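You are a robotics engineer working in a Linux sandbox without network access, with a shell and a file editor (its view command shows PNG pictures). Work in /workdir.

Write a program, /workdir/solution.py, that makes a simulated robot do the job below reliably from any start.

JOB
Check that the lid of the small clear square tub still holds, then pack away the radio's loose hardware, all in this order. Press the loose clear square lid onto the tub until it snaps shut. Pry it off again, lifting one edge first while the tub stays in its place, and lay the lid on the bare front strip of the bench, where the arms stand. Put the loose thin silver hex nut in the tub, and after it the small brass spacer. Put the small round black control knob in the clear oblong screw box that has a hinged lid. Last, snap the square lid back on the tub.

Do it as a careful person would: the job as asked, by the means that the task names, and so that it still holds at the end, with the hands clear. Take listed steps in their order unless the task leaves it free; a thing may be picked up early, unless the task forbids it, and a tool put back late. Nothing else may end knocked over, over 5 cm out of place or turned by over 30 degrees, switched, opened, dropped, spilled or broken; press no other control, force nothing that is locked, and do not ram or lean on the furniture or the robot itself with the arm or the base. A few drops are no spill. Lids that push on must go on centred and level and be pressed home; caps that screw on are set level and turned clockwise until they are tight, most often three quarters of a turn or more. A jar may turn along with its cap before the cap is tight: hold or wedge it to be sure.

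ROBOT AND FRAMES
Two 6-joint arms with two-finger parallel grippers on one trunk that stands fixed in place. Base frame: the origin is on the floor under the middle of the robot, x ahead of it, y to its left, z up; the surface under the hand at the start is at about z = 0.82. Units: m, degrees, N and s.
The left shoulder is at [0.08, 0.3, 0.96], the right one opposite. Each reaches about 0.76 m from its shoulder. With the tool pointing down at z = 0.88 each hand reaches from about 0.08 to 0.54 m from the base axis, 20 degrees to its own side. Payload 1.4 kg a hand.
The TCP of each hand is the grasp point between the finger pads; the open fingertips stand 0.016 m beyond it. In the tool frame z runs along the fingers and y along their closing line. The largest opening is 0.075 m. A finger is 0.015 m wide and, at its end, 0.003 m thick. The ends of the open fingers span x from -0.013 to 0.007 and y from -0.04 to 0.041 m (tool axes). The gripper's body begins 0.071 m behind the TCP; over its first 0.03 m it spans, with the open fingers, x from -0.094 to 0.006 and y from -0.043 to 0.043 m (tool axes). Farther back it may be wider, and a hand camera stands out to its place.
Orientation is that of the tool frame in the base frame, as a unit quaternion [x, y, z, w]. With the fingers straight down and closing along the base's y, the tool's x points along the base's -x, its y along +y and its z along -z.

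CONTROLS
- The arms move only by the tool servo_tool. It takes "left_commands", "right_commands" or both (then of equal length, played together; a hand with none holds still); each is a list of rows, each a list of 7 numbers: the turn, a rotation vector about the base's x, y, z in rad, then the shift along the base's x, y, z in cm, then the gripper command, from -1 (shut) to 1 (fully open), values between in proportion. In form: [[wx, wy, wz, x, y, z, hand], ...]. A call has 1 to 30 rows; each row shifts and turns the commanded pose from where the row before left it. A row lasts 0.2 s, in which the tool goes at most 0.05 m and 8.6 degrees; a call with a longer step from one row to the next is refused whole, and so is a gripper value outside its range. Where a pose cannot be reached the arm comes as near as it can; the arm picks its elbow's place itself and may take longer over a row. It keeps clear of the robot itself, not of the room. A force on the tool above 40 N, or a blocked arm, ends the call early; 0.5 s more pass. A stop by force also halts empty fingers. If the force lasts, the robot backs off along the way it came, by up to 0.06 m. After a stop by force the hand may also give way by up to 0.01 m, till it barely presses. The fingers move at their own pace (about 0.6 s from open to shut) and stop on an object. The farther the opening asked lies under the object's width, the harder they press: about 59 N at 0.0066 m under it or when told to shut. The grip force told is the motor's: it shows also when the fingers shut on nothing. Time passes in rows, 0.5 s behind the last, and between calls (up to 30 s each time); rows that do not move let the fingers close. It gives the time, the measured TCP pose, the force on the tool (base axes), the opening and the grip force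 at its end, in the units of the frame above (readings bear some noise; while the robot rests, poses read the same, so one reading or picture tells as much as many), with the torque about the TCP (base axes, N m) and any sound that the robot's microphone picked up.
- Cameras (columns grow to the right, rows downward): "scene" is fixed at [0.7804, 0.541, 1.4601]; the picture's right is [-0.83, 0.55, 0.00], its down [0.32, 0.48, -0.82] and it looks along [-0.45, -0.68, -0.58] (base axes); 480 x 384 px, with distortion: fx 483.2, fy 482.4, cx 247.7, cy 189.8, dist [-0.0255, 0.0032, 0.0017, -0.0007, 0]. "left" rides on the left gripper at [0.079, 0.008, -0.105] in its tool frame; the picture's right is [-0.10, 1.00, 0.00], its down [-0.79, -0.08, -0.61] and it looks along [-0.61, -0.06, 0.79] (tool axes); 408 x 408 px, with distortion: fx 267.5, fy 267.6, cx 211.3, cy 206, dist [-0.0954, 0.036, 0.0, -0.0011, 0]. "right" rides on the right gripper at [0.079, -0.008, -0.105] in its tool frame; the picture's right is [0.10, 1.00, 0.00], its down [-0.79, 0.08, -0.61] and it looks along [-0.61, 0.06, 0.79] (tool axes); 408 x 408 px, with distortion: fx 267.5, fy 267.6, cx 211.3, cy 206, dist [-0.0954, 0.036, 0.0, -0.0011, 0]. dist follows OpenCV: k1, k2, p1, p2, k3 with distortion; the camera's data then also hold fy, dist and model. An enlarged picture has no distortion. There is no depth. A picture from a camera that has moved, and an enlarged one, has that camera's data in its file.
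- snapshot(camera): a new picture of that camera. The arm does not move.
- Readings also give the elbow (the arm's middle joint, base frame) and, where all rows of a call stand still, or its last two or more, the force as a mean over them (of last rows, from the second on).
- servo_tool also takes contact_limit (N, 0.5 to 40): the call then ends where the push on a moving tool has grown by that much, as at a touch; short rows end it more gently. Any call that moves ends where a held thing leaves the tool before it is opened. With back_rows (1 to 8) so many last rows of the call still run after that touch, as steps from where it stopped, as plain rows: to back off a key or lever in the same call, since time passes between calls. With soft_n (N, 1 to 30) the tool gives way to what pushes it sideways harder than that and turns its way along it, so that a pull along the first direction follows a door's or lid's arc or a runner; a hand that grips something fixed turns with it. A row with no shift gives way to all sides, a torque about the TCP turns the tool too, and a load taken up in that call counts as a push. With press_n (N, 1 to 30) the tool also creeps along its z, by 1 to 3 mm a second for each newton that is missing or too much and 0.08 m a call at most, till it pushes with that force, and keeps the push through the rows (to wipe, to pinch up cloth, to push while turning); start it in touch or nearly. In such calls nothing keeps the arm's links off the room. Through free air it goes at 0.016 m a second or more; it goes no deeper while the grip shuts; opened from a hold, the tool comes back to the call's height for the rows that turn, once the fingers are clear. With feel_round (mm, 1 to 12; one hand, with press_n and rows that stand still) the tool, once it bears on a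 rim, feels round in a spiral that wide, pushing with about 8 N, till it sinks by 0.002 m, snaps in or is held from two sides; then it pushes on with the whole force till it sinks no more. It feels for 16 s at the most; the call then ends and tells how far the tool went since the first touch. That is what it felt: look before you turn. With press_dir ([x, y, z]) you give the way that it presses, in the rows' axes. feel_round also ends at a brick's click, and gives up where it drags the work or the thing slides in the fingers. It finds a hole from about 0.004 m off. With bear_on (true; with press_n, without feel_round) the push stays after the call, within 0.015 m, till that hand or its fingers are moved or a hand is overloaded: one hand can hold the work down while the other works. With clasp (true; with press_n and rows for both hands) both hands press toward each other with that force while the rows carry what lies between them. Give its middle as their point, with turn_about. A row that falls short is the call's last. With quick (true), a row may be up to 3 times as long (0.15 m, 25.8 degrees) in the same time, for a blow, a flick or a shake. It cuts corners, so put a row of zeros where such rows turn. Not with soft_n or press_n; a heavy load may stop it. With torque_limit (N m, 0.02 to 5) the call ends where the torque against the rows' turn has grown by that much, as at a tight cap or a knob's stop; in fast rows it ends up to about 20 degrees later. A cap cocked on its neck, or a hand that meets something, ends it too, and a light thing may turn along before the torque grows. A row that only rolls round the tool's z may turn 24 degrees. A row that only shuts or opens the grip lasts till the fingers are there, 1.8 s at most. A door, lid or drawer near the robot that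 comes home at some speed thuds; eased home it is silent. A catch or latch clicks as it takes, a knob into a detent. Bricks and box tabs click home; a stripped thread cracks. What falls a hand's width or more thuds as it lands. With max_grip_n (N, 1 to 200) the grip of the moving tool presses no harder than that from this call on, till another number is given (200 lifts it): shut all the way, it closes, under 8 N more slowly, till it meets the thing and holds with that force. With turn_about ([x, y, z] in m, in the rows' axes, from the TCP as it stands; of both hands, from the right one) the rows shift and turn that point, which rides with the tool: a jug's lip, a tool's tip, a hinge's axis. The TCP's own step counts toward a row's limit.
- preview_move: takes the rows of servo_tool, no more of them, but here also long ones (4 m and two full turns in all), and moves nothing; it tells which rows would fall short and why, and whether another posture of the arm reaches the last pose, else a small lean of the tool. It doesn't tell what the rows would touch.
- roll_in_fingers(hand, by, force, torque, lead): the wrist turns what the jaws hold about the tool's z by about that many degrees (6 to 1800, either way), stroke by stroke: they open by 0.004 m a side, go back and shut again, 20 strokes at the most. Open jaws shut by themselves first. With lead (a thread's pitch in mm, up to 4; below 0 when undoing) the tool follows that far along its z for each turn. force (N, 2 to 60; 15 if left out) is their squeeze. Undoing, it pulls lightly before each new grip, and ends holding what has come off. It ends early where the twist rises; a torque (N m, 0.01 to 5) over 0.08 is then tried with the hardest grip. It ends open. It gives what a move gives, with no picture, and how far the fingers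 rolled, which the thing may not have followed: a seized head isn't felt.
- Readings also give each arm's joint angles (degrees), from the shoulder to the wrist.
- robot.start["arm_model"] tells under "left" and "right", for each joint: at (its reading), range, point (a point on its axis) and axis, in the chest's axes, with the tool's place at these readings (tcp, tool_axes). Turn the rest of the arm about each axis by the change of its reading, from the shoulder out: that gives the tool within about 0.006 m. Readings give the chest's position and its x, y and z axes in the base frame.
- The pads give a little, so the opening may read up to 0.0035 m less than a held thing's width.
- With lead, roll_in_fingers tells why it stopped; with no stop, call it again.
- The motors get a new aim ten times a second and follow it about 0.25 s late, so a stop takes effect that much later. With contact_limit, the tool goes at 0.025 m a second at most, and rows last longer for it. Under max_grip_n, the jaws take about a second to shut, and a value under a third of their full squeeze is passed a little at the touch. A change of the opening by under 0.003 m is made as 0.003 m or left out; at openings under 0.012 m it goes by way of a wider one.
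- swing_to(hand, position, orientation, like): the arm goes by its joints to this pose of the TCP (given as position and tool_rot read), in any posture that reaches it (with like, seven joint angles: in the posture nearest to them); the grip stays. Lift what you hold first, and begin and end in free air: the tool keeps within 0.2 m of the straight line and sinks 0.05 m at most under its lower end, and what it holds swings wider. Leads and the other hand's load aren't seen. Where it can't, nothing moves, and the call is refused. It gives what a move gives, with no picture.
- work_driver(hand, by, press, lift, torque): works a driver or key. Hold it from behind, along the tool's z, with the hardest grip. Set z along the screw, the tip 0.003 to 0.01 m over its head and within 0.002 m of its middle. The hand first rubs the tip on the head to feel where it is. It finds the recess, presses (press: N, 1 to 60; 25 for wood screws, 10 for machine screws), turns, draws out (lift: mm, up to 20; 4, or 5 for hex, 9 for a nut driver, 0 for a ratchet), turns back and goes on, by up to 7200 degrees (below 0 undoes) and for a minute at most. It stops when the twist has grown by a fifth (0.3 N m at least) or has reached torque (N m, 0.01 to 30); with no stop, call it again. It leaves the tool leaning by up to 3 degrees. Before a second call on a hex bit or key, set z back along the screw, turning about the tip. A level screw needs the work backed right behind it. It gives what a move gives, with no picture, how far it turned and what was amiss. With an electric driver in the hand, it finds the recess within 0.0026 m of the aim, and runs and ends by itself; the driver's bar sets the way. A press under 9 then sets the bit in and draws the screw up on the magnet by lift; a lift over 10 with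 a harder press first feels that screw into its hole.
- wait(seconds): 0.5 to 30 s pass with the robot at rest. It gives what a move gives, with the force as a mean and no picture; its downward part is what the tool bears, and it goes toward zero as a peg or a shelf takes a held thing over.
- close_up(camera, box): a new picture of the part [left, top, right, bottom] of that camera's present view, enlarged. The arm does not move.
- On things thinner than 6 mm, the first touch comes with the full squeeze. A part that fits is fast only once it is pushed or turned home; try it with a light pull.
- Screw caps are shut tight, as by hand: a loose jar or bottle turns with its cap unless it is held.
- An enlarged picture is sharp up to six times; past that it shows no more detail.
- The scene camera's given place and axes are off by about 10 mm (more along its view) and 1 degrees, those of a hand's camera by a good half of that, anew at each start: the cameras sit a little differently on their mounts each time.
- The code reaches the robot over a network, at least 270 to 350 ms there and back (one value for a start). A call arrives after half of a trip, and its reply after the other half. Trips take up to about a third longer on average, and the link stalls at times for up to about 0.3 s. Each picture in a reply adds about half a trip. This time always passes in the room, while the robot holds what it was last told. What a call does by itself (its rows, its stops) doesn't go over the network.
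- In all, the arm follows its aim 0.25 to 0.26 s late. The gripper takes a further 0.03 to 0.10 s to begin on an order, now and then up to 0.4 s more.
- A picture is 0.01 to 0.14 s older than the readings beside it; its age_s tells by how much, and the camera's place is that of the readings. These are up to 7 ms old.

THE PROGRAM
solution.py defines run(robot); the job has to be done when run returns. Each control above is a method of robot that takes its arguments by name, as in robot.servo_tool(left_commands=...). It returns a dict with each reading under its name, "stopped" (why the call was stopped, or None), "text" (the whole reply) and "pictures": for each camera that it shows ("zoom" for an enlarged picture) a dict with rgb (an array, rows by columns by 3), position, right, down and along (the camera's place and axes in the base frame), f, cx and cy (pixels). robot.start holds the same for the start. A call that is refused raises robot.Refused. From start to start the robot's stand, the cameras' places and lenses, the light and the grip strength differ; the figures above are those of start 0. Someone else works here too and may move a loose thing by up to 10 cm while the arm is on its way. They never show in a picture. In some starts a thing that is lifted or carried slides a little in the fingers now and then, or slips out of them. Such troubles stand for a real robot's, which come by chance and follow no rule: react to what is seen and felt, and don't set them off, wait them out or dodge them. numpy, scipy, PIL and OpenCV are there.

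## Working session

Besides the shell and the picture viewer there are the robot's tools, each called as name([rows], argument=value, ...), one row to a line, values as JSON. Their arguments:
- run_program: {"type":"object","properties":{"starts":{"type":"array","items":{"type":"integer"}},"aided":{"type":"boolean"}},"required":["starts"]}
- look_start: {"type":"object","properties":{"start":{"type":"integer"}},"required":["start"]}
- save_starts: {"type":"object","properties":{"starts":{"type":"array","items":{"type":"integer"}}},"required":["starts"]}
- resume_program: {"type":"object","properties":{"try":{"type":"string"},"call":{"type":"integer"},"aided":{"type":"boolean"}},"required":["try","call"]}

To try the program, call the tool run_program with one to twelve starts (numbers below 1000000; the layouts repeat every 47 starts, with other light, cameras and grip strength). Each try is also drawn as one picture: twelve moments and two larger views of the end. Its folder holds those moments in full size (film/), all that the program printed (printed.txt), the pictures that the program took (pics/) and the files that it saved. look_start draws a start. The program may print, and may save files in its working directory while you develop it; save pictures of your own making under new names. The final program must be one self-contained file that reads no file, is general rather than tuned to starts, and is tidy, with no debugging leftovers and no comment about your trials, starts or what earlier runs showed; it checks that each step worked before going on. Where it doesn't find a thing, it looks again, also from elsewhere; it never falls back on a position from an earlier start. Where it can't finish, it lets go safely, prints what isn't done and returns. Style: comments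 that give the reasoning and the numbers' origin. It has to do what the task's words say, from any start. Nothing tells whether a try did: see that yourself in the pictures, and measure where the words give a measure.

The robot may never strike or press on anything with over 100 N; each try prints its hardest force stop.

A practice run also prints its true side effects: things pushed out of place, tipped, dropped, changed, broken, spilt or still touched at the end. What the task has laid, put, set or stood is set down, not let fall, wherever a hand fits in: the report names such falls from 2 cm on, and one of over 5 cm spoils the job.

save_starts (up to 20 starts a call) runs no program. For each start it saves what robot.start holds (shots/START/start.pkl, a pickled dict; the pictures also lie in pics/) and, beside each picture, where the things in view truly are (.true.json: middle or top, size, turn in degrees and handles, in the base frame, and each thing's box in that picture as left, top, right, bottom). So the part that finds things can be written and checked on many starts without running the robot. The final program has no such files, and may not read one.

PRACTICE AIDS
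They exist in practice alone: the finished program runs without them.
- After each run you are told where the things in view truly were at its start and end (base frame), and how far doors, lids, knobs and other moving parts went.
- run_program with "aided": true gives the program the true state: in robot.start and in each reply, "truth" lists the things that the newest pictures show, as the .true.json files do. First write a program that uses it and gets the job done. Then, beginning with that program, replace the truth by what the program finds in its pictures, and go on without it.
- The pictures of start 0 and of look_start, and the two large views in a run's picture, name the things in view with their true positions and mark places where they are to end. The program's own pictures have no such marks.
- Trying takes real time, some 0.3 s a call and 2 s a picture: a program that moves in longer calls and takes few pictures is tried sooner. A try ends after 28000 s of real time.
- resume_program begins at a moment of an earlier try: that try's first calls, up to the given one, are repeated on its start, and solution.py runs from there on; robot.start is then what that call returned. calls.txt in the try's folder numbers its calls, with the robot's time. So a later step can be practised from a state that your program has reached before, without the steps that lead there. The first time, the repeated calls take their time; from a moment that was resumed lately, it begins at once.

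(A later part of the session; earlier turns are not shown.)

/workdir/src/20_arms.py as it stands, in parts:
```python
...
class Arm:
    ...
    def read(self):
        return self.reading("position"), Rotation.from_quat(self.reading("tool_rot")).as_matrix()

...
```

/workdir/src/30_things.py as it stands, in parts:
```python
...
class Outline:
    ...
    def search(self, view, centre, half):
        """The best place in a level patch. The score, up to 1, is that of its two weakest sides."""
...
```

run_program(starts=[6,8,10,11,13,14], aided=true)

```text
start 6: the program ran to its end; ended at 449 s after 254 calls; force stops 0; side effects: none; picture: runs/030_start6/film.png
truly, at the start (base frame, m): clear nut tub middle [0.42, -0.09, 0.832], turned -90.0 degrees; thin hex nut middle [0.445, -0.27, 0.821], turned -90.0 degrees; brass spacer middle [0.465, 0.03, 0.823], turned -90.0 degrees; spare control knob middle [0.54, 0.09, 0.827], turned -90.0 degrees; clear screw box middle [0.723, -0.064, 0.834], turned -72.0 degrees; black AA cell middle [0.555, 0.36, 0.829], turned 2.0 degrees; purple AA cell middle [0.555, 0.38, 0.829], turned 0.0 degrees; blue cell tray middle [0.555, 0.41, 0.827], turned -90.0 degrees; tester's sliding jaw middle [0.584, 0.236, 0.842], slid to -0.0 (shut 0.0, open 0.006); cell tester middle [0.599, 0.27, 0.833], turned -90.0 degrees; battery pack middle [0.605, -0.257, 0.829], turned -89.0 degrees; back cover middle [0.61, -0.266, 0.824], turned -89.0 degrees; clear tub lid middle [0.35, 0.03, 0.822], turned -90.0 degrees; precision screwdriver middle [0.685, -0.366, 0.825], turned -131.0 degrees; open radio middle [0.61, -0.094, 0.845], turned -90.0 degrees; small hex driver middle [0.693, -0.422, 0.826], turned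 -154.0 degrees
truly, at the end (base frame, m): clear nut tub middle [0.421, -0.097, 0.832], turned -90.0 degrees; thin hex nut middle [0.408, -0.1, 0.822], turned -58.0 degrees; brass spacer middle [0.428, -0.092, 0.824], turned 2.0 degrees; spare control knob middle [0.735, -0.081, 0.83], turned -36.0 degrees; clear screw box middle [0.722, -0.064, 0.834], turned -72.0 degrees; clear tub lid middle [0.421, -0.097, 0.843], turned -89.0 degrees; tester's sliding jaw middle [0.584, 0.236, 0.842], slid to -0.0 (shut 0.0, open 0.006); cell tester middle [0.599, 0.27, 0.833], turned -90.0 degrees; battery pack middle [0.605, -0.257, 0.829], turned -89.0 degrees; back cover middle [0.61, -0.266, 0.824], turned -89.0 degrees; white battery wire middle [0.582, -0.184, 0.842]; black battery wire middle [0.584, -0.184, 0.843]; green filter board middle [0.6, -0.58, 0.826], turned -82.0 degrees; precision screwdriver middle [0.685, -0.366, 0.825], turned -131.0 degrees; small hex driver middle [0.693, -0.422, 0.826], turned -154.0 degrees; open radio middle [0.61, -0.094, 0.845], turned -90.0 degrees
truly, parts that move: tester's sliding jaw slides from 0 (shut) to 6 (open) mm: -0 at the start, -0 to -0 on the way, -0 at the end; scale's tare key slides from 0 (shut) to 2 (open) mm: -0 at the start, -0 to -0 on the way, -0 at the end; clear screw box lid turns from 0 (shut) to 175 (open) degrees: 95 at the start, 95 to 95.1 on the way, 95.1 at the end; scale's power key slides from 0 (shut) to 2 (open) mm: -0 at the start, -0 to -0 on the way, -0 at the end
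4.6 971.4] h57 l63 tip139.8 miss [ 2.8 -2.   5.8] [ 0.6 -0.6 -0.1]
   #204 370s FIND screw box
   #205 370s see screw box ok 0.93 [723.5 -65.7 846. ] y108.4 rise-1.9 [true [723. -64. 834.] y-72.0 t0 z[0.821, 0.846]]
   #207 378s move r 2 [  -8.2    0.4 -100.7] miss [ -2.6  -1.4 -10.6] F [ 7.9  3.  -1.1]
   #208 379s settle r True [ 0.5  0.2 -0.1] [ 0.5 -0.1  0.4]
   #211 382s settle r True [-1.2 -0.7 -1.7] [-0.   0.4  0.3]
   #212 382s release knob est [730.2 -79.1 848.9] [true [730. -78. 850.] y-51.0 t25 z[0.839, 0.862]]
   #213 385s grip 27 gap 26.9 r [721.7 -85.6 856.8] h62 l53 tip23.1 F [-5.4 -1.3 -0.5]
#216 393s === STEP 6 snap the lid back on the tub real 832
   #216 393s grip plan lid right (0, 25, 0.063)
   #218 398s at r [ 351.7 -202.5  881.9] h1 l25 tip44.9 miss [ 0.4 -1.1 -0.2] [ 0.3 -0.3 -0. ]
   #220 398s see lid ok 1.00 [ 339.6 -202.3  824.5] y0.9 rise-0.1 [true [ 340. -200.  822.] y-89.0 t0 z[0.82, 0.824]]
   #223 404s settle r True [-0.7  0.7 -0.5] [0.1 0.6 0.2]
   #225 408s grip 0 gap 62.3 r [ 336.6 -202.7  836.3] h0 l25 tip-0.7 F [-2.4  0.   7.9]
   #227 412s at r [431.1 -97.6 884.7] h-0 l25 tip47.7 miss [-0.9  0.  -0.6] [-0.3  0.1  0.1]
   #229 412s see tub ok 0.84 [420.1 -97.6 844. ] y-0.0 rise0.4 [true [420. -95. 832.] y-90.0 t0 z[0.82, 0.844]]
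   #232 415s lid in hand moved [ 0.1 -0.1 -0.3] [ 1.7 -0.5  0.8] est [419.6 -97.1 854.7] [true [421. -95. 857.] y-90.0 t1 z[0.854, 0.859]]
   #236 424s settle r True [ 0.5 -0.1 -1.2] [ 0.2 -0.1  0.2]
   #239 428s settle r True [ 0.2 -0.1  0.6] [ 0.1 -0.   0. ]
   #240 429s push r [417.4 -98.9 859.5] h1 l25 tip22.5 F[1.8 0.6 4.2] T[-0.4 -1.   0. ] g62.3 
   #241 431s push r [416.5 -98.4 858.5] h1 l25 tip21.5 F[0.4 1.3 9.2] T[-1.9 -0.6 -0.2] g62.3 
   #242 432s push r [416.  -99.5 857.5] h1 l25 tip20.5 F[ 2.3  2.1 11.7] T[-2.2 -0.5  0. ] g62.3 
   #243 434s HEARD snap
   #243 434s push r [ 414.1 -100.   853.2] h1 l24 tip16.2 F[ 1.2 -0.2 15. ] T[-1.7 -0.9  0.2] g62.3 
   #244 435s push r [ 413.  -100.1  852.1] h1 l24 tip15.1 F[ 1.1 -0.2 17.7] T[-0.7 -1.3 -0.2] g62.3 
   #245 437s push r [416.8 -99.  856.3] h1 l25 tip19.3 F[-2.8 -2.1  0. ] T[-0.2 -0.6  0.3] g62.3 [true [421. -97. 832.] y-90.0 t0 z[0.82, 0.844]] [true [421. -97. 843.] y-89.0 t0 z[0.84, 0.845]]
   #247 437s release lid est [419.3 -98.8 842.5] [true [421. -97. 843.] y-89.0 t0 z[0.84, 0.845]]
   #251 441s see shut tub ok 0.95 [419.6 -98.8 845.2] y1.1 rise-0.6 [true [421. -97. 843.] y-89.0 t0 z[0.841, 0.845]]
#254 449s ALL DONE real 953

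start 8: the program ran to its end; ended at 491 s after 292 calls; force stops 0; side effects: none; picture: runs/030_start8/film.png
truly, at the start (base frame, m): clear nut tub middle [0.47, -0.04, 0.832], turned -90.0 degrees; thin hex nut middle [0.495, -0.22, 0.821], turned -90.0 degrees; brass spacer middle [0.515, 0.08, 0.823], turned -90.0 degrees; spare control knob middle [0.59, 0.14, 0.827], turned -90.0 degrees; clear screw box middle [0.773, -0.014, 0.834], turned -72.0 degrees; clear tub lid middle [0.4, 0.08, 0.822], turned -90.0 degrees; black AA cell middle [0.605, 0.41, 0.829], turned 2.0 degrees; tester's sliding jaw middle [0.634, 0.286, 0.842], slid to -0.0 (shut 0.0, open 0.006); purple AA cell middle [0.605, 0.43, 0.829], turned 0.0 degrees; cell tester middle [0.649, 0.32, 0.833], turned -90.0 degrees; orange AA cell middle [0.605, 0.45, 0.829], turned -2.0 degrees; blue cell tray middle [0.605, 0.46, 0.827], turned -90.0 degrees; red AA cell middle [0.605, 0.47, 0.829], turned 2.0 degrees; battery pack middle [0.655, -0.207, 0.829], turned -89.0 degrees; back cover middle [0.66, -0.216, 0.824], turned -89.0 degrees; blue AA cell middle [0.605, 0.49, 0.829], turned 0.0 degrees
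truly, at the end (base frame, m): clear nut tub middle [0.535, -0.07, 0.832], turned -85.0 degrees; thin hex nut middle [0.542, -0.072, 0.822], turned -119.0 degrees; brass spacer middle [0.534, -0.079, 0.824], turned -66.0 degrees; spare control knob middle [0.783, -0.036, 0.831], turned -99.0 degrees; clear screw box middle [0.773, -0.012, 0.834], turned -72.0 degrees; black AA cell middle [0.605, 0.41, 0.829], turned 2.0 degrees; purple AA cell middle [0.605, 0.43, 0.829], turned 0.0 degrees; orange AA cell middle [0.605, 0.45, 0.829], turned -2.0 degrees; blue cell tray middle [0.605, 0.46, 0.827], turned -90.0 degrees; red AA cell middle [0.605, 0.47, 0.829], turned 2.0 degrees; blue AA cell middle [0.605, 0.49, 0.829], turned 0.0 degrees; green AA cell middle [0.605, 0.51, 0.829], turned -2.0 degrees; tester's sliding jaw middle [0.634, 0.286, 0.842], slid to -0.0 (shut 0.0, open 0.006); cell tester middle [0.649, 0.32, 0.833], turned -90.0 degrees; clear tub lid middle [0.535, -0.07, 0.843], turned -175.0 degrees; battery pack middle [0.655, -0.207, 0.829], turned -89.0 degrees
truly, parts that move: tester's sliding jaw slides from 0 (shut) to 6 (open) mm: -0 at the start, -0 to -0 on the way, -0 at the end; clear screw box lid turns from 0 (shut) to 175 (open) degrees: 95 at the start, 95 to 95 on the way, 95 at the end
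D screw box
   #238 409s see screw box ok 0.66 [776.3  -8.2 846. ] y109.3 rise-0.7 [true [773. -14. 834.] y-72.0 t0 z[0.821, 0.846]]
   #240 417s move l 2 [  -0.3   -0.1 -103.4] miss [ 1.2  1.6 -5.7] F [13.8 -6.7 -3.3]
   #241 418s settle l False [ 5.1 -2.  27.2] [-1.  -2.5  0.2]
   #241 418s settle l False [ 6.5 -2.5 39.7] [-1.4 -3.4  0.2]
   #242 418s release knob est [765.7   8.2 903.6] [true [762.   5. 904.] y-123.0 t52 z[0.891, 0.918]]
   #243 420s grip 27 gap 26.9 l [754.9  12.7 908.5] h-48 l71 tip78.8 F [ 2.2 -1.2 -0.2]
   #246 431s move l 2 [-454.   347.2  -78. ] miss [-2.4 -0.9 -2.4] F [ 0.3 -0.4 -2.3]
#247 431s === STEP 6 snap the lid back on the tub real 889
   #247 431s grip plan lid right (0, 35, 0.063)
   #249 436s at r [394.1 -79.5 880. ] h6 l35 tip43.5 miss [ 0.3 -2.1 -1.5] [-0.2 -0.   0.4]
   #251 436s see lid ok 0.99 [384.1 -78.1 824.5] y5.2 rise-0.2 [true [380. -75. 822.] y-176.0 t0 z[0.82, 0.824]]
   #254 442s settle r True [ 0.1  0.1 -0.1] [-0.1 -0.  -0. ]
   #256 446s grip 0 gap 62.2 r [380.1 -76.6 839.4] h6 l36 tip2.9 F [-1.3 -1.2  7. ]
   #258 450s at r [549.9 -69.4 886.6] h7 l35 tip50.1 miss [ 0.  -1.  -1.8] [ 0.1  0.3 -0.2]
   #260 450s see tub ok 0.99 [538.4 -70.3 844. ] y6.7 rise-0.6 [true [535. -70. 832.] y-84.0 t0 z[0.82, 0.844]]
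   #263 453s lid in hand moved [-3.3 -0.1 -1.1] [-0.1 -1.1  0.3] est [540.8 -71.5 854. ] [true [537. -72. 856.] y-175.0 t0 z[0.854, 0.859]]
   #265 457s settle r True [-0.5  0.1  0.2] [ 0.   0.4 -0.1]
   #277 470s settle r False [-0.3 -0.5 -0.6] [-0.5  0.7  0. ]
   #278 471s push r [531.6 -72.1 857.6] h7 l34 tip21.0 F[-3.7 -1.7  4.8] T[-0.4 -1.1 -0.6] g62.2 
   #279 473s push r [531.3 -71.2 856.8] h7 l34 tip20.2 F[ 3.1  2.6 10.4] T[ 0.2 -1.5  0.2] g62.2 
   #280 474s push r [530.3 -71.2 856. ] h7 l34 tip19.3 F[ 3.3  0.9 12.3] T[ 0.6 -1.7  0.7] g62.2 
   #281 476s HEARD snap
   #281 476s push r [528.7 -72.6 854.3] h7 l33 tip17.7 F[-2.6 -2.2 14.8] T[ 1.5 -3.5 -0.1] g62.2 
   #282 477s push r [528.5 -74.  853.9] h7 l33 tip17.3 F[-1.5 -0.1 20. ] T[ 1.4 -4.  -0.3] g62.2 
   #283 479s push r [533.  -71.  857.4] h7 l34 tip20.8 F[-2.9 -1.8 -0.3] T[ 0.1 -1.1  0.2] g62.2 [true [535. -70. 832.] y-85.0 t0 z[0.82, 0.844]] [true [535. -70. 843.] y-175.0 t0 z[0.84, 0.845]]
   #285 479s release lid est [538.5 -70.4 843. ] [true [535. -70. 843.] y-175.0 t0 z[0.84, 0.845]]
   #289 483s see shut tub ok 1.00 [538.4 -69.7 845.2] y6.4 rise-0.4 [true [535. -70. 843.] y-175.0 t0 z[0.841, 0.845]]
#292 491s ALL DONE real 1025

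start 10: the program ran to its end; ended at 301 s after 190 calls; force stops 0; side effects: none; picture: runs/030_start10/film.png
truly, at the start (base frame, m): clear nut tub middle [0.37, -0.09, 0.832], turned -90.0 degrees; thin hex nut middle [0.395, -0.27, 0.821], turned -90.0 degrees; brass spacer middle [0.415, 0.03, 0.823], turned -90.0 degrees; spare control knob middle [0.49, 0.09, 0.827], turned -90.0 degrees; clear screw box middle [0.673, -0.064, 0.834], turned -72.0 degrees; black AA cell middle [0.505, 0.36, 0.829], turned 2.0 degrees; tester's sliding jaw middle [0.534, 0.236, 0.842], slid to -0.0 (shut 0.0, open 0.006); orange AA cell middle [0.505, 0.4, 0.829], turned -2.0 degrees; cell tester middle [0.549, 0.27, 0.833], turned -90.0 degrees; blue cell tray middle [0.505, 0.41, 0.827], turned -90.0 degrees; red AA cell middle [0.505, 0.42, 0.829], turned 2.0 degrees; battery pack middle [0.555, -0.257, 0.829], turned -89.0 degrees; back cover middle [0.56, -0.266, 0.824], turned -89.0 degrees; blue AA cell middle [0.505, 0.44, 0.829], turned 0.0 degrees; green AA cell middle [0.505, 0.46, 0.829], turned -2.0 degrees; precision screwdriver middle [0.635, -0.366, 0.825], turned -131.0 degrees
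truly, at the end (base frame, m): clear nut tub middle [0.364, -0.093, 0.832], turned -99.0 degrees; thin hex nut middle [0.395, -0.27, 0.821], turned -90.0 degrees; brass spacer middle [0.415, 0.03, 0.823], turned -90.0 degrees; spare control knob middle [0.49, 0.09, 0.827], turned -90.0 degrees; clear screw box middle [0.673, -0.064, 0.834], turned -72.0 degrees; tester's sliding jaw middle [0.534, 0.236, 0.842], slid to -0.0 (shut 0.0, open 0.006); clear tub lid middle [0.364, -0.093, 0.844], turned -99.0 degrees; battery pack middle [0.555, -0.257, 0.829], turned -89.0 degrees; back cover middle [0.56, -0.266, 0.824], turned -89.0 degrees; precision screwdriver middle [0.635, -0.366, 0.825], turned -131.0 degrees; small hex driver middle [0.643, -0.422, 0.826], turned -154.0 degrees; green filter board middle [0.55, -0.58, 0.826], turned -82.0 degrees; open radio middle [0.56, -0.094, 0.845], turned -90.0 degrees; silicone work mat middle [0.618, -0.158, 0.822], turned -87.0 degrees; steel dish middle [0.5, -0.685, 0.834], turned -90.0 degrees; dark hex key middle [0.654, -0.23, 0.822], turned -122.0 degrees
truly, parts that move: tester's sliding jaw slides from 0 (shut) to 6 (open) mm: -0 at the start, -0 to -0 on the way, -0 at the end; scale's tare key slides from 0 (shut) to 2 (open) mm: -0 at the start, -0 to -0 on the way, -0 at the end; clear screw box lid turns from 0 (shut) to 175 (open) degrees: 95 at the start, 95 to 95 on the way, 95 at the end
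264s FIND lid
   #165 264s see lid ok 0.96 [ 356.8 -111.9  824.5] y80.7 rise35.4 [true [364. -93. 844.] y-99.0 t0 z[0.842, 0.846]]
   #165 264s grip plan lid right (0, 25, 0.063)
   #167 271s at r [ 358.3 -102.7  882.3] h81 l25 tip45.2 miss [-0.3 -1.9  0.2] [-0.3  0.2  0.1]
   #169 271s see lid NO 0.00 [371.9 -74.2 824.5] y81.0 rise0.0 [true [364. -93. 844.] y-99.0 t0 z[0.842, 0.846]]
   #169 271s see lid NO 0.00 [495.8 -14.2 824.5] y48.2 rise3.8 [true [364. -93. 844.] y-99.0 t0 z[0.842, 0.846]]
   #169 271s FIND lid
   #170 271s see lid ok 0.97 [ 356.7 -111.9  824.5] y80.7 rise37.3 [true [364. -93. 844.] y-99.0 t0 z[0.842, 0.846]]
   #170 271s grip plan lid right (0, 25, 0.063)
   #172 277s at r [ 358.5 -100.   880.9] h80 l25 tip43.9 miss [-0.1  0.8 -1.1] [-0.1 -0.1 -0.2]
   #173 277s NOT LOCATED r [ 358.5 -100.   880.9] h80 l25 tip43.9
   #174 277s see lid NO 0.00 [371.5 -75.  824.5] y80.9 rise-0.5 [true [364. -93. 844.] y-99.0 t0 z[0.842, 0.846]]
   #174 277s see lid NO 0.29 [495.6 -13.1 824.5] y45.4 rise5.5 [true [364. -93. 844.] y-99.0 t0 z[0.842, 0.846]]
   #174 277s FIND lid
   #175 277s see lid ok 0.97 [ 356.7 -111.9  824.5] y80.7 rise37.0 [true [364. -93. 844.] y-99.0 t0 z[0.842, 0.846]]
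   #175 277s grip plan lid right (0, 25, 0.063)
   #177 283s at r [ 361.2 -100.1  883.5] h81 l25 tip46.5 miss [2.6 0.7 1.5] [ 0.3 -0.4 -0.2]
   #178 283s NOT LOCATED r [ 361.2 -100.1  883.5] h81 l25 tip46.5
   #179 283s see lid NO 0.00 [373.2 -75.9 824.5] y80.8 rise-0.5 [true [364. -93. 844.] y-99.0 t0 z[0.842, 0.846]]
   #179 283s see lid NO 0.18 [497.4  -8.5 824.5] y49.3 rise1.4 [true [364. -93. 844.] y-99.0 t0 z[0.842, 0.846]]
   #179 283s FIND lid
   #180 283s see lid ok 0.97 [ 356.7 -111.9  824.5] y80.7 rise37.1 [true [364. -93. 844.] y-99.0 t0 z[0.842, 0.846]]
   #180 283s grip plan lid right (0, 25, 0.063)
   #182 289s at r [359.4 -99.4 881.8] h81 l25 tip44.7 miss [ 0.8  1.4 -0.3] [ 0.2 -0.3  0.3]
   #183 289s NOT LOCATED r [359.4 -99.4 881.8] h81 l25 tip44.7
   #184 289s see lid NO 0.00 [371.7 -74.8 824.5] y80.9 rise-0.5 [true [364. -93. 844.] y-99.0 t0 z[0.842, 0.846]]
   #184 289s see lid NO 0.00 [492.8 -15.5 824.5] y46.0 rise0.0 [true [364. -93. 844.] y-99.0 t0 z[0.842, 0.846]]
   #184 289s FIND lid
   #185 289s see lid ok 0.97 [ 356.7 -111.9  824.5] y80.6 rise37.0 [true [364. -93. 844.] y-99.0 t0 z[0.842, 0.846]]
Trouble while trying to pry the lid off and lay it on the front strip: the lid cannot be made out from close by.
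#190 301s NOT DONE real 650

start 11: the program ran to its end; ended at 446 s after 254 calls; force stops 0; side effects: none; picture: runs/030_start11/film.png
truly, at the start (base frame, m): clear nut tub middle [0.42, -0.09, 0.832], turned -90.0 degrees; thin hex nut middle [0.445, -0.27, 0.821], turned -90.0 degrees; brass spacer middle [0.465, 0.03, 0.823], turned -90.0 degrees; spare control knob middle [0.54, 0.09, 0.827], turned -90.0 degrees; clear screw box middle [0.723, -0.064, 0.834], turned -72.0 degrees; black AA cell middle [0.555, 0.36, 0.829], turned 2.0 degrees; purple AA cell middle [0.555, 0.38, 0.829], turned 0.0 degrees; orange AA cell middle [0.555, 0.4, 0.829], turned -2.0 degrees; blue cell tray middle [0.555, 0.41, 0.827], turned -90.0 degrees; tester's sliding jaw middle [0.584, 0.236, 0.842], slid to -0.0 (shut 0.0, open 0.006); red AA cell middle [0.555, 0.42, 0.829], turned 2.0 degrees; cell tester middle [0.599, 0.27, 0.833], turned -90.0 degrees; blue AA cell middle [0.555, 0.44, 0.829], turned 0.0 degrees; battery pack middle [0.605, -0.257, 0.829], turned -89.0 degrees; white battery wire middle [0.582, -0.184, 0.842]; back cover middle [0.61, -0.266, 0.824], turned -89.0 degrees
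truly, at the end (base frame, m): clear nut tub middle [0.418, -0.091, 0.832], turned -88.0 degrees; thin hex nut middle [0.405, -0.095, 0.822], turned -60.0 degrees; brass spacer middle [0.425, -0.087, 0.824], turned 2.0 degrees; spare control knob middle [0.724, -0.057, 0.83], turned 169.0 degrees; clear screw box middle [0.723, -0.064, 0.834], turned -72.0 degrees; black AA cell middle [0.555, 0.36, 0.829], turned 2.0 degrees; purple AA cell middle [0.555, 0.38, 0.829], turned 0.0 degrees; orange AA cell middle [0.555, 0.4, 0.829], turned -2.0 degrees; red AA cell middle [0.555, 0.42, 0.829], turned 2.0 degrees; blue cell tray middle [0.555, 0.41, 0.827], turned -90.0 degrees; blue AA cell middle [0.555, 0.44, 0.829], turned 0.0 degrees; green AA cell middle [0.555, 0.46, 0.829], turned -2.0 degrees; clear tub lid middle [0.418, -0.091, 0.843], turned -88.0 degrees; tester's sliding jaw middle [0.584, 0.236, 0.842], slid to -0.0 (shut 0.0, open 0.006); cell tester middle [0.599, 0.27, 0.833], turned -90.0 degrees; battery pack middle [0.605, -0.257, 0.829], turned -89.0 degrees
truly, parts that move: tester's sliding jaw slides from 0 (shut) to 6 (open) mm: -0 at the start, -0 to -0 on the way, -0 at the end; clear screw box lid turns from 0 (shut) to 175 (open) degrees: 95 at the start, 95 to 95 on the way, 95 at the end
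.3] ('fall 19', array([724.2, -45.5, 850.2]), array([ 22.8,  75.2,  26. ,  27. , 107.5,  46.1]))
   #206 370s at r [722.3 -44.1 970.1] h-16 l63 tip138.4 miss [ 2.5 -0.5  3.6] [-0.4 -0.4 -0.3]
   #206 370s FIND screw box
   #207 370s see screw box ok 0.62 [725.  -60.9 846. ] y107.6 rise-2.0 [true [723. -64. 834.] y-72.0 t0 z[0.821, 0.846]]
   #209 378s move r 2 [ -7.5  -1.6 -98.7] miss [1.  2.8 9.3] F [-7.4 -4.1  0.3]
   #211 380s settle r False [ 2.   0.3 -5.3] [-0.5  0.3 -0.1]
   #211 380s settle r False [3.5 0.9 6.5] [-0.1 -0.6 -0.1]
   #212 380s release knob est [727.8 -44.6 856.9] [true [724. -46. 858.] y-132.0 t26 z[0.848, 0.869]]
   #213 382s grip 27 gap 26.9 r [715.9 -46.1 861.1] h-20 l54 tip27.5 F [ 4.   1.3 -0.8]
#216 391s === STEP 6 snap the lid back on the tub real 773
   #216 391s grip plan lid right (0, 25, 0.063)
   #218 398s at r [343.    2.7 878.1] h-1 l24 tip41.0 miss [-2.2  1.4 -4. ] [0.1 0.7 0.3]
   #220 398s see lid ok 1.00 [333.1   2.1 824.5] y-0.8 rise-0.3 [true [331.  -3. 822.] y-90.0 t0 z[0.82, 0.824]]
   #223 404s settle r True [-0.7  0.3  0.3] [0.1 0.3 0.1]
   #225 407s grip 0 gap 62.2 r [329.6   3.2 836.5] h-1 l25 tip-0.5 F [-1.1 -1.8  4.6]
   #227 411s at r [433.  -87.8 883.9] h0 l25 tip46.9 miss [-0.2 -2.4 -1.6] [-0.4  0.2 -0.5]
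   #229 411s see tub ok 0.85 [421.7 -85.5 844. ] y1.1 rise-0.0 [true [420. -91. 832.] y-88.0 t0 z[0.82, 0.844]]
   #232 414s lid in hand moved [ 0.6  0.  -0.4] [ 0.6 -0.5  0.7] est [422.3 -86.9 855.4] [true [421. -92. 858.] y-89.0 t0 z[0.855, 0.86]]
   #237 422s settle r True [-0.3 -0.4 -0.5] [-0.1  0.1  0.2]
   #240 425s settle r True [-0.4  0.1  0.7] [-0.   0.2 -0. ]
   #241 427s push r [417.9 -86.  859.2] h2 l25 tip22.1 F[0.6 0.4 5.5] T[-1.  -1.  -0.2] g62.2 
   #242 428s push r [416.2 -87.2 855.7] h2 l24 tip18.7 F[-0.3  0.  11.6] T[-0.6 -0.1 -0.1] g62.2 
   #243 430s HEARD snap
   #243 430s push r [415.3 -87.2 854.3] h2 l24 tip17.3 F[-4.2 -1.9 10.4] T[-0.6 -1.6  0.3] g62.2 
   #244 431s push r [414.4 -88.  853.6] h2 l24 tip16.6 F[-2.5 -0.9 15.3] T[-0.1 -1.6  0.5] g62.2 
   #245 434s push r [417.5 -86.6 856.8] h2 l25 tip19.7 F[0.7 0.6 0.7] T[-0.4  0.3  0.4] g62.2 [true [418. -91. 832.] y-88.0 t0 z[0.82, 0.844]] [true [418. -91. 843.] y-88.0 t0 z[0.84, 0.845]]
   #247 434s release lid est [420.1 -86.5 842.6] [true [418. -91. 843.] y-88.0 t0 z[0.841, 0.845]]
   #251 438s see shut tub ok 1.00 [419.5 -85.9 845.2] y1.6 rise-0.8 [true [418. -91. 843.] y-88.0 t0 z[0.841, 0.845]]
#254 446s ALL DONE real 887

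start 13: the program ran to its end; ended at 732 s after 441 calls; force stops 0; side effects: none; picture: runs/030_start13/film.png
truly, at the start (base frame, m): clear nut tub middle [0.47, -0.04, 0.832], turned -90.0 degrees; brass spacer middle [0.515, 0.08, 0.823], turned -90.0 degrees; spare control knob middle [0.59, 0.14, 0.827], turned -90.0 degrees; clear screw box middle [0.773, -0.014, 0.834], turned -72.0 degrees; clear tub lid middle [0.4, 0.08, 0.822], turned -90.0 degrees; cell tester middle [0.649, 0.32, 0.833], turned -90.0 degrees; blue cell tray middle [0.605, 0.46, 0.827], turned -90.0 degrees; battery pack middle [0.655, -0.207, 0.829], turned -89.0 degrees; back cover middle [0.66, -0.216, 0.824], turned -89.0 degrees; blue AA cell middle [0.605, 0.49, 0.829], turned 0.0 degrees; green AA cell middle [0.605, 0.51, 0.829], turned -2.0 degrees; precision screwdriver middle [0.735, -0.316, 0.825], turned -131.0 degrees; small hex driver middle [0.743, -0.372, 0.826], turned -154.0 degrees; green filter board middle [0.65, -0.53, 0.826], turned -82.0 degrees; open radio middle [0.66, -0.044, 0.845], turned -90.0 degrees; silicone work mat middle [0.718, -0.108, 0.822], turned -87.0 degrees
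truly, at the end (base frame, m): clear nut tub middle [0.474, -0.04, 0.832], turned -91.0 degrees; thin hex nut middle [0.48, -0.055, 0.822], turned 11.0 degrees; brass spacer middle [0.481, -0.045, 0.824], turned -1.0 degrees; spare control knob middle [0.796, -0.026, 0.83], turned 118.0 degrees; clear screw box middle [0.773, -0.014, 0.834], turned -72.0 degrees; clear tub lid middle [0.373, -0.114, 0.822], turned -92.0 degrees; tester's sliding jaw middle [0.634, 0.286, 0.842], slid to -0.0 (shut 0.0, open 0.006); cell tester middle [0.649, 0.32, 0.833], turned -90.0 degrees; battery pack middle [0.655, -0.207, 0.829], turned -89.0 degrees; back cover middle [0.66, -0.216, 0.824], turned -89.0 degrees; green filter board middle [0.65, -0.53, 0.826], turned -82.0 degrees; steel dish middle [0.6, -0.635, 0.834], turned -90.0 degrees
truly, parts that move: tester's sliding jaw slides from 0 (shut) to 6 (open) mm: -0 at the start, -0 to -0 on the way, -0 at the end; clear screw box lid turns from 0 (shut) to 175 (open) degrees: 95 at the start, 95 to 95 on the way, 95 at the end; scale's tare key slides from 0 (shut) to 2 (open) mm: -0 at the start, -0 to -0 on the way, -0 at the end
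0 rise0.0 [true [796. -26. 830.] y118.0 t0 z[0.823, 0.837]]
   #410 684s see knob NO 0.62 [ 594.4 -168.1  827. ] y0.0 rise0.0 [true [796. -26. 830.] y118.0 t0 z[0.823, 0.837]]
   #412 690s at l [287.8 100.2 949.9] h-0 l1 tip113.8 miss [-2.2  0.2 -0.1] [-0.5  0.3 -0.1]
   #414 690s see knob NO 0.35 [750.2  30.1 827. ] y0.0 rise0.0 [true [796. -26. 830.] y118.0 t0 z[0.823, 0.837]]
   #414 690s see knob NO 0.43 [373.3 180.6 827. ] y0.0 rise0.0 [true [796. -26. 830.] y118.0 t0 z[0.823, 0.837]]
   #415 694s at l [358.4 282.7 948.6] h0 l1 tip112.6 miss [-1.7  2.7 -1.4] [0.2 0.5 0.2]
   #417 694s see knob NO 0.00 [0. 0. 0.] y0.0 rise0.0 [true [796. -26. 830.] y118.0 t0 z[0.823, 0.837]]
   #417 694s see knob NO 0.42 [448.2 364.5 827. ] y0.0 rise0.0 [true [796. -26. 830.] y118.0 t0 z[0.823, 0.837]]
   #419 701s at r [ 289.3 -103.   948.8] h1 l0 tip112.8 miss [-0.6 -3.  -1.1] [0.1 0.2 0.5]
   #421 701s see knob NO 0.00 [0. 0. 0.] y0.0 rise0.0 [true [796. -26. 830.] y118.0 t0 z[0.823, 0.837]]
   #421 701s see knob NO 0.43 [ 371.2 -179.6  827. ] y0.0 rise0.0 [true [796. -26. 830.] y118.0 t0 z[0.823, 0.837]]
   #422 704s at r [ 361.9 -280.   947.2] h-0 l1 tip111.1 miss [ 1.9 -0.  -2.9] [-0.1  0.6 -0.5]
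   #424 704s see knob NO 0.00 [0. 0. 0.] y0.0 rise0.0 [true [796. -26. 830.] y118.0 t0 z[0.823, 0.837]]
   #424 704s see knob NO 0.42 [ 443.7 -355.6  827. ] y0.0 rise0.0 [true [796. -26. 830.] y118.0 t0 z[0.823, 0.837]]
   #426 709s at l [290.1 266.9 949.4] h-0 l1 tip113.4 miss [ 0.1 -3.  -0.6] [-0.6  0.  -0.2]
   #428 709s see knob NO 0.00 [0. 0. 0.] y0.0 rise0.0 [true [796. -26. 830.] y118.0 t0 z[0.823, 0.837]]
   #428 709s see knob NO 0.45 [238.6 392.8 827. ] y0.0 rise0.0 [true [796. -26. 830.] y118.0 t0 z[0.823, 0.837]]
   #430 714s at r [ 292.  -267.7  952.3] h0 l1 tip116.2 miss [2.  2.4 2.3] [ 0.5 -0.4  0.2]
   #432 714s see knob NO 0.00 [0. 0. 0.] y0.0 rise0.0 [true [796. -26. 830.] y118.0 t0 z[0.823, 0.837]]
   #432 714s see knob NO 0.40 [ 376.1 -342.6  827. ] y0.0 rise0.0 [true [796. -26. 830.] y118.0 t0 z[0.823, 0.837]]
   #434 721s at l [520.4  69.1 953.1] h-0 l22 tip116.0 miss [ 0.4 -0.9  3.1] [-0.3 -0.2 -0.2]
   #436 721s see knob NO 0.63 [815.3 -15.9 827. ] y0.0 rise0.0 [true [796. -26. 830.] y118.0 t0 z[0.823, 0.837]]
   #436 721s see knob NO 0.61 [706.7 155.5 827. ] y0.0 rise0.0 [true [796. -26. 830.] y118.0 t0 z[0.823, 0.837]]
Trouble while trying to put the knob in the screw box: the right arm cannot reach [ 0.5 -0.1  0.9].
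#441 732s NOT DONE real 1467

start 14: the program ran to its end; ended at 432 s after 250 calls; force stops 0; side effects: none; picture: runs/030_start14/film.png
truly, at the start (base frame, m): clear nut tub middle [0.42, -0.04, 0.832], turned -90.0 degrees; thin hex nut middle [0.445, -0.22, 0.821], turned -90.0 degrees; brass spacer middle [0.465, 0.08, 0.823], turned -90.0 degrees; spare control knob middle [0.54, 0.14, 0.827], turned -90.0 degrees; clear screw box middle [0.723, -0.014, 0.834], turned -72.0 degrees; tester's sliding jaw middle [0.584, 0.286, 0.842], slid to -0.0 (shut 0.0, open 0.006); black AA cell middle [0.555, 0.41, 0.829], turned 2.0 degrees; cell tester middle [0.599, 0.32, 0.833], turned -90.0 degrees; purple AA cell middle [0.555, 0.43, 0.829], turned 0.0 degrees; orange AA cell middle [0.555, 0.45, 0.829], turned -2.0 degrees; clear tub lid middle [0.35, 0.08, 0.822], turned -90.0 degrees; blue cell tray middle [0.555, 0.46, 0.827], turned -90.0 degrees; battery pack middle [0.605, -0.207, 0.829], turned -89.0 degrees; back cover middle [0.61, -0.216, 0.824], turned -89.0 degrees; red AA cell middle [0.555, 0.47, 0.829], turned 2.0 degrees; white battery wire middle [0.582, -0.134, 0.842]
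truly, at the end (base frame, m): clear nut tub middle [0.424, -0.04, 0.832], turned -93.0 degrees; thin hex nut middle [0.414, -0.043, 0.822], turned -121.0 degrees; brass spacer middle [0.432, -0.034, 0.824], turned -3.0 degrees; spare control knob middle [0.722, -0.001, 0.83], turned -123.0 degrees; clear screw box middle [0.723, -0.012, 0.834], turned -73.0 degrees; black AA cell middle [0.555, 0.41, 0.829], turned 2.0 degrees; purple AA cell middle [0.555, 0.43, 0.829], turned 0.0 degrees; orange AA cell middle [0.555, 0.45, 0.829], turned -2.0 degrees; blue cell tray middle [0.555, 0.46, 0.827], turned -90.0 degrees; red AA cell middle [0.555, 0.47, 0.829], turned 2.0 degrees; blue AA cell middle [0.555, 0.49, 0.829], turned 0.0 degrees; tester's sliding jaw middle [0.584, 0.286, 0.842], slid to -0.0 (shut 0.0, open 0.006); green AA cell middle [0.555, 0.51, 0.829], turned -2.0 degrees; cell tester middle [0.599, 0.32, 0.833], turned -90.0 degrees; clear tub lid middle [0.424, -0.04, 0.843], turned -92.0 degrees; battery pack middle [0.605, -0.207, 0.829], turned -89.0 degrees
truly, parts that move: tester's sliding jaw slides from 0 (shut) to 6 (open) mm: -0 at the start, -0 to -0 on the way, -0 at the end; clear screw box lid turns from 0 (shut) to 175 (open) degrees: 95 at the start, 95 to 95.2 on the way, 95.2 at the end
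. ] h-0 l25 tip4.0 F [-2.5 -0.3  0.3]
   #195 339s drop plan left [ 2.2 -0.  14.5] ('fall 17', array([714. ,  -0. , 847.5]), array([24.4, 76.6, 26. , 19.3, 89.5,  0.6]))
   #197 350s at l [709.7   1.  970. ] h-25 l67 tip138.2 miss [-1.1 -0.8  3.9] [-0.2 -0.1  0. ]
   #197 350s FIND screw box
   #198 350s see screw box ok 0.65 [724.4 -14.7 846. ] y108.6 rise0.5 [true [723. -14. 834.] y-72.0 t0 z[0.821, 0.846]]
   #200 357s settle l True [ 1.5 -1.2  1.6] [-0.3 -0.7 -0.4]
   #206 364s settle l False [-0.6  0.3 -8.2] [ 0.1  0.3 -0.2]
   #207 364s release knob est [713.4   0.2 839.2] [true [714.   4. 843.] y-116.0 t33 z[0.832, 0.853]]
   #208 366s grip 27 gap 26.4 l [704.3   4.8 849.8] h-26 l58 tip16.1 F [-2.   0.8  0. ]
   #210 370s move l 2 [  7.8  -3.5 109.2] miss [1.6 1.  6.9] F [ 9.3 -3.8  1. ]
#212 376s === STEP 6 snap the lid back on the tub real 745
   #212 376s grip plan lid right (0, 25, 0.063)
   #214 381s at r [ 349.1 -157.   880.5] h-1 l25 tip43.4 miss [ 0.4  0.2 -1.6] [-0.4  0.3  0.1]
   #216 381s see lid ok 1.00 [ 336.7 -157.   824.5] y89.1 rise-0.1 [true [ 335. -154.  822.] y-91.0 t0 z[0.82, 0.824]]
   #223 391s settle r True [ 0.9  0.3 -1.2] [ 0.1 -0.4 -0.1]
   #225 395s grip 0 gap 62.2 r [ 335.4 -156.6  836.5] h-1 l26 tip-0.5 F [-0.7  0.9  7.1]
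   #227 399s at r [437.7 -43.8 886. ] h-2 l25 tip49.0 miss [-0.7  0.7  0.5] [-0.1  0.1  0.2]
   #229 399s see tub ok 0.62 [424.6 -43.8 844. ] y87.5 rise-0.2 [true [423. -41. 832.] y-93.0 t0 z[0.82, 0.844]]
   #232 402s lid in hand moved [-0.1 -0.   0.3] [ 0.1 -0.2  0.3] est [425.2 -44.1 853.4] [true [424. -41. 856.] y-93.0 t0 z[0.853, 0.858]]
   #234 409s settle r True [ 0.2 -0.5  0.2] [0.2 0.1 0.1]
   #237 412s settle r True [-0.4 -0.3  0.2] [ 0.2 -0.1 -0.1]
   #238 414s push r [422.2 -43.8 859.2] h-2 l25 tip22.2 F[0.9 1.2 6.3] T[-1.5  0.3  0. ] g62.2 
   #239 415s HEARD snap
   #239 415s push r [420.1 -45.6 855. ] h-2 l25 tip17.9 F[-1.3 -0.5  8.4] T[-0.4 -0.9  0.3] g62.2 
   #240 417s push r [419.4 -45.7 854.5] h-2 l25 tip17.4 F[-0.2  0.3 12.2] T[-0.4 -0.4 -0.3] g62.2 
   #241 419s push r [423.3 -44.  857.9] h-2 l25 tip20.9 F[3.  3.6 1.1] T[-0.4  1.  -0.5] g62.2 [true [424. -40. 833.] y-93.0 t0 z[0.82, 0.845]] [true [424. -40. 843.] y-92.0 t0 z[0.841, 0.846]]
   #243 419s release lid est [424.8 -44.  843.3] [true [424. -40. 843.] y-92.0 t0 z[0.841, 0.846]]
   #247 423s see shut tub ok 0.97 [424.4 -43.  845.2] y87.7 rise-0.8 [true [424. -40. 843.] y-92.0 t0 z[0.841, 0.845]]
#250 432s ALL DONE real 860
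```

```bash
cd /workdir; ls runs/030_start8; grep -n "^23[7-9]\|^24[0-3]\| 24[0-3] " runs/030_start8/calls.txt | cut -c1-400 | head; sed -n '/STEP 5/,/STEP 6/p' runs/030_start8/printed.txt | cut -c1-200 | tail -14; echo; sed -n '/STEP 2/,/Trouble/p' runs/030_start10/printed.txt | cut -c1-300 | head -34
```

```text
calls.txt
film
film.png
pics
printed.txt
rec.pkl
s1.ck
s2.ck
s3.ck
s4.ck
s5.ck
s6.ck
solution.py
237:237 409.4 s servo_tool
238:238 409.7 s close_up
239:239 415.8 s servo_tool
240:240 417.4 s servo_tool
241:241 418.4 s servo_tool
242:242 418.8 s close_up
243:243 420.2 s servo_tool
   #231 392s move l 2 [-14.7   1.4 -26.9] miss [-0.4 -0.8  1.1] F [ 9.4 -2.5  0.2]
   #234 396s settle l True [ 0.8  0.1 -1.1] [ 0.  -0.2  0.1]
   #235 398s grip 0 gap 16.8 l [587.3 143.1 839.9] h-20 l25 tip2.8 F [-6.   1.9  0.4]
   #235 398s drop plan left [ 2.7  0.  13. ] ('fall 33', array([758.9,  10.9, 863.1]), array([ 23.2,  79.5,  26. ,   6.8,  80.5, -41.1]))
   #237 409s at l [750.2  15.1 986. ] h-44 l76 tip157.6 miss [-2.8  1.4  2.1] [-0.1  0.3  0.3]
   #237 409s FIND screw box
   #238 409s see screw box ok 0.66 [776.3  -8.2 846. ] y109.3 rise-0.7 [true [773. -14. 834.] y-72.0 t0 z[0.821, 0.846]]
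   #240 417s move l 2 [  -0.3   -0.1 -103.4] miss [ 1.2  1.6 -5.7] F [13.8 -6.7 -3.3]
   #241 418s settle l False [ 5.1 -2.  27.2] [-1.  -2.5  0.2]
   #241 418s settle l False [ 6.5 -2.5 39.7] [-1.4 -3.4  0.2]
   #242 418s release knob est [765.7   8.2 903.6] [true [762.   5. 904.] y-123.0 t52 z[0.891, 0.918]]
   #243 420s grip 27 gap 26.9 l [754.9  12.7 908.5] h-48 l71 tip78.8 F [ 2.2 -1.2 -0.2]
   #246 431s move l 2 [-454.   347.2  -78. ] miss [-2.4 -0.9 -2.4] F [ 0.3 -0.4 -2.3]
#247 431s === STEP 6 snap the lid back on the tub real 889

#80 134s === STEP 2 pry the lid off and lay it on the front strip real 318
   #81 139s at l [371.8 -41.6 907.1] h-92 l45 tip71.5 miss [ 0.1 -1.  -1.9] [ 0.3  0.1 -0.3]
   #82 139s NOT LOCATED l [371.8 -41.6 907.1] h-92 l45 tip71.5
   #83 139s see shut tub ok 0.72 [369.3 -89.3 845.2] y-2.8 rise-0.7 [true [370. -89. 843.] y-92.0 t0 z[0.841, 0.845]]
   #85 144s NOT LOCATED r [ 370.3 -133.2  899.1] h87 l47 tip64.0
   #86 144s see shut tub ok 0.72 [367.8 -96.6 845.2] y84.3 rise0.0 [true [370. -89. 843.] y-92.0 t0 z[0.841, 0.845]]
   #91 152s settle l True [-0.1  0.3 -0.8] [0.3 0.3 0.1]
   #95 157s settle r True [-0.3 -0.2 -0.6] [ 0.2  0.3 -0.5]
   #96 159s grip 0 gap 62.2 l [370.1 -62.1 853.6] h-93 l45 tip18.0 F [-0.9 -0.3  0. ]
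   #97 165s grip 0 gap 63.6 r [ 370.  -120.8  845.7] h84 l47 tip10.6 F [ 1.1 -0.7 -1.2]
   #98 166s push r [ 369.2 -120.2  845.6] h84 l47 tip10.5 F[ 1.1  0.1 -0.3] T[-0.3 -1.4  0. ] g63.6 | l [370.5 -62.2 853.9] h-92 l45 tip18.3 F[ 0.4 -0.4 -0.3] T[ 0.8  0.8 -0.3] g62.2 
   #99 167s push r [ 368.6 -119.9  845.4] h84 l47 tip10.3 F[2.6 0.2 0.9] T[-1.  -4.   0.4] g63.6 | l [371.  -62.1 854.1] h-93 l45 tip18.5 F[-1.4  0.9 -2.1] T[ 0.1  3.3 -0.6] g62.2 
   #100 169s push r [ 368.1 -120.4  845.7] h84 l47 tip10.7 F[ 0.9 -0.2  0.9] T[-1.7 -4.7  0.4] g63.6 | l [371.5 -61.9 854.5] h-93 l45 tip18.9 F[ 1.6 -1.5 -0.9] T[ 1.   5.2 -0.5] g62.2 
   #101 170s push r [ 367.8 -120.8  845.7] h83 l47 tip10.7 F[0.6 0.2 1. ] T[-2.1 -6.6 -1. ] g63.6 | l [371.9 -61.7 854.4] h-93 l45 tip18.8 F[-2.9  0.7 -1.1] T[0.9 5.4 0.5] g62.2 
   #102 172s push r [ 367.1 -120.4  845.3] h83 l47 tip10.3 F[ 0.5  0.4 -0.3] T[-1.9 -7.7 -0.3] g63.4 | l [372.6 -61.5 854.1] h-93 l45 tip18.5 F[-7.5  3.3 -0.9] T[1.3 6.4 0.5] g62.2 
   #103 173s push r [ 366.7 -120.7  845.6] h83 l47 tip10.5 F[ 2.   0.2 -0.4] T[-1.8 -8.8  0.6] g63.4 | l [372.8 -61.8 854.3] h-93 l45 tip18.7 F[ 0.6 -1.8 -0.4] T[ 2.2  7.8 -0.4] g62.2 
   #104 174s push r [ 365.6 -121.1  845.9] h83 l47 tip10.9 F[ 0.1 -0.4  0.2] T[-2.  -9.5  1.4] g63.3 | l [372.8 -62.1 854.5] h-94 l45 tip19.0 F[0.1 0.2 0.2] T[ 2.6  8.6 -1.7] g62.2 
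   #105 176s push r [ 365.  -120.9  846. ] h82 l47 tip11.0 F[ 6.8 -1.9  3.4] T[-0.3 -9.   1.7] g63.3 | l [373.  -63.1 855.2] h-94 l45 tip19.7 F[ 0.  -0.8 -2.5] T[ 2.7  9.  -2.3] g62.2 
   #106 178s HEARD pop
   #106 178s STOPPED stopped in row 3 (left hand): the arm was blocked; the commanded pose is now the measured one
Trouble while trying to pry the lid off and lay it on the front strip: stopped in row 3 (left hand): the arm was blocked; the commanded pose is now the measured one.
```

```bash
cd /workdir; cat > dev/pops.py <<'E'
import re,glob,sys,os
for pat in sys.argv[1:]:
  for d in sorted(glob.glob(f'/workdir/runs/{pat}*')):
    f=d+'/log.txt' if os.path.exists(d+'/log.txt') else d+'/printed.txt'
    L=open(f).read().split('\n'); n=0; last=''; g=[]
    for i,l in enumerate(L):
        if 'grip 0 gap' in l: n=0; g=(g+[re.search(r'gap (\S+ \w).*(h\S+).*(tip\S+)',l).expand(r'\1 \2 \3')])[-2:]
        if 'push' in l and '|' in l: n+=1; last=l
        if 'HEARD pop' in l or ('Trouble' in l and 'pry' in l and n):
            print(d[14:],'POP' if 'pop' in l else 'FAIL','step',n+1,g,re.findall(r'T\[.*?\]',last),[x for x in L[i:i+3] if 'STOPPED' in x][:1]); n=0
E
python3 dev/pops.py 027 029 030; for s in 6 8 11 13 14; do grep -A40 "HEARD pop" runs/030_start$s/printed.txt | grep -m2 "true.*true\|see tub" | sed 's/.*g6[0-9].[0-9] \[true/[true/' | cut -c1-170;  grep -A6 "HEARD pop" runs/030_start$s/printed.txt | grep "move l"; done; grep Trouble runs/030*/printed.txt | cut -c1-170
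```

```text
027_start24 POP step 7 ['62.1 l h-91 tip18.0', '63.5 r h89 tip13.0'] ['T[  0.2 -11.9   0.1]', 'T[ 1.1 11.8 -0.3]'] []
027_start3 POP step 7 ['62.2 l h-89 tip17.9', '62.6 r h92 tip14.7'] ['T[0.5 9.7 0. ]', 'T[  0.8 -10.8   0.4]'] []
027_start3 FAIL step 3 ['62.2 l h-89 tip17.9', '62.6 r h92 tip14.7'] ['T[-0.1  0.5 -0.3]', 'T[ 0.2 -1.7  0.1]'] []
029_start5 POP step 7 ['62.0 l h-91 tip18.8', '64.0 r h89 tip11.9'] ['T[  0.1 -11.5   0.1]', 'T[-0.7 11.6 -0.9]'] []
029_start7 POP step 7 ['62.1 l h-91 tip16.1', '62.7 r h88 tip13.5'] ['T[  0.6 -11.6   0.6]', 'T[ 0.6 11.9  0. ]'] []
029_start8 FAIL step 11 ['62.2 l h-89 tip18.4', '62.2 r h91 tip15.0'] ['T[ 0.7  1.1 -0.2]', 'T[ 1.6  0.2 -0.2]'] []
029_start8 POP step 6 ['62.2 r h58 tip18.8', '63.6 l h-122 tip13.2'] ['T[5.5 8.3 0.2]', 'T[-5.1 -7.4  0.4]'] []
030_start10 POP step 9 ['62.2 l h-93 tip18.0', '63.6 r h84 tip10.6'] ['T[-0.3 -9.   1.7]', 'T[ 2.7  9.  -2.3]'] ['   #106 178s STOPPED stopped in row 3 (left hand): the arm was blocked; the commanded pose is now the measured one']
030_start11 POP step 6 ['62.2 l h-90 tip18.5', '63.2 r h90 tip10.2'] ['T[ -0.4 -10.7   0.1]', 'T[ 1.3 10.7 -1. ]'] []
030_start13 POP step 8 ['62.2 l h-89 tip18.5', '62.9 r h91 tip11.1'] ['T[ 0.1 12.9  0.6]', 'T[  2.  -11.9   0.2]'] []
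030_start14 POP step 8 ['62.0 l h-90 tip18.0', '63.6 r h90 tip9.1'] ['T[ -0.6 -12.2   0.1]', 'T[-0.2 11.7 -0.2]'] []
030_start6 POP step 8 ['61.9 l h-89 tip20.1', '64.0 r h91 tip8.5'] ['T[ -0.1 -12.5   0.1]', 'T[-0.9 11.1  0.2]'] []
030_start8 POP step 5 ['62.2 l h-85 tip19.5', '63.8 r h94 tip9.8'] ['T[-1.1  6.2  1.3]', 'T[ 1.2 -6.1 -0.5]'] []
030_start8 FAIL step 2 ['62.2 l h-85 tip19.5', '63.8 r h94 tip9.8'] ['T[-0.3  0.5 -0.1]', 'T[ 0.3 -1.7  0.9]'] []
[true [420. -96. 833.] y-91.0 t2 z[0.82, 0.846]] [true [420. -95. 853.] y-90.0 t18 z[0.841, 0.865]]
   #141 255s see tub ok 1.00 [419.2 -97.7 844. ] y-0.1 rise-0.6 [true [420. -95. 832.] y-90.0 t0 z[0.82, 0.844]]
[true [545. -71. 837.] y-85.0 t6 z[0.821, 0.852]] [true [543. -70. 849.] y-175.0 t1 z[0.846, 0.852]]
[true [538. -70. 835.] y-85.0 t3 z[0.821, 0.848]] [true [536. -70. 847.] y-176.0 t0 z[0.844, 0.849]]
[true [419. -89. 832.] y-91.0 t1 z[0.82, 0.845]] [true [419. -90. 852.] y-89.0 t17 z[0.84, 0.864]]
   #134 243s see tub ok 0.85 [421.6 -85.4 844. ] y1.1 rise-0.3 [true [420. -91. 832.] y-88.0 t0 z[0.82, 0.844]]
[true [476. -39. 833.] y-90.0 t1 z[0.82, 0.846]] [true [476. -40. 853.] y-91.0 t17 z[0.841, 0.865]]
   #162 287s see tub ok 0.66 [483.5 -38.4 844. ] y0.7 rise1.8 [true [474. -40. 832.] y-91.0 t0 z[0.82, 0.844]]
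[true [422. -40. 832.] y-92.0 t1 z[0.82, 0.845]] [true [422. -40. 852.] y-91.0 t17 z[0.84, 0.864]]
   #132 238s see tub ok 0.79 [424.6 -43.8 844. ] y87.6 rise-0.3 [true [423. -41. 832.] y-93.0 t0 z[0.82, 0.844]]
runs/030_start10/printed.txt:Trouble while trying to pry the lid off and lay it on the front strip: stopped in row 3 (left hand): the arm was blocked; the commanded pose 
runs/030_start10/printed.txt:Trouble while trying to pry the lid off and lay it on the front strip: the lid cannot be made out from close by.
runs/030_start10/printed.txt:Trouble while trying to pry the lid off and lay it on the front strip: the lid cannot be made out from close by.
runs/030_start10/printed.txt:Trouble while trying to pry the lid off and lay it on the front strip: the lid cannot be made out from close by.
runs/030_start13/printed.txt:Trouble while trying to put the nut in the tub: stopped in row 7 (right hand): the held thing left the tool; the commanded pose is now the me
runs/030_start13/printed.txt:Trouble while trying to put the knob in the screw box: the right arm cannot reach [ 0.5 -0.1  0.9].
runs/030_start13/printed.txt:Trouble while trying to put the knob in the screw box: the right arm cannot reach [ 0.5 -0.1  0.9].
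runs/030_start13/printed.txt:Trouble while trying to put the knob in the screw box: the right arm cannot reach [ 0.5 -0.1  0.9].
runs/030_start13/printed.txt:Trouble while trying to put the knob in the screw box: the right arm cannot reach [ 0.5 -0.1  0.9].
runs/030_start8/printed.txt:Trouble while trying to pry the lid off and lay it on the front strip: the tub has been moved.
runs/030_start8/printed.txt:Trouble while trying to pry the lid off and lay it on the front strip: the tub has been moved.
runs/030_start8/printed.txt:Trouble while trying to pry the lid off and lay it on the front strip: the left arm cannot reach [ 0.5 -0.   0.9].
```

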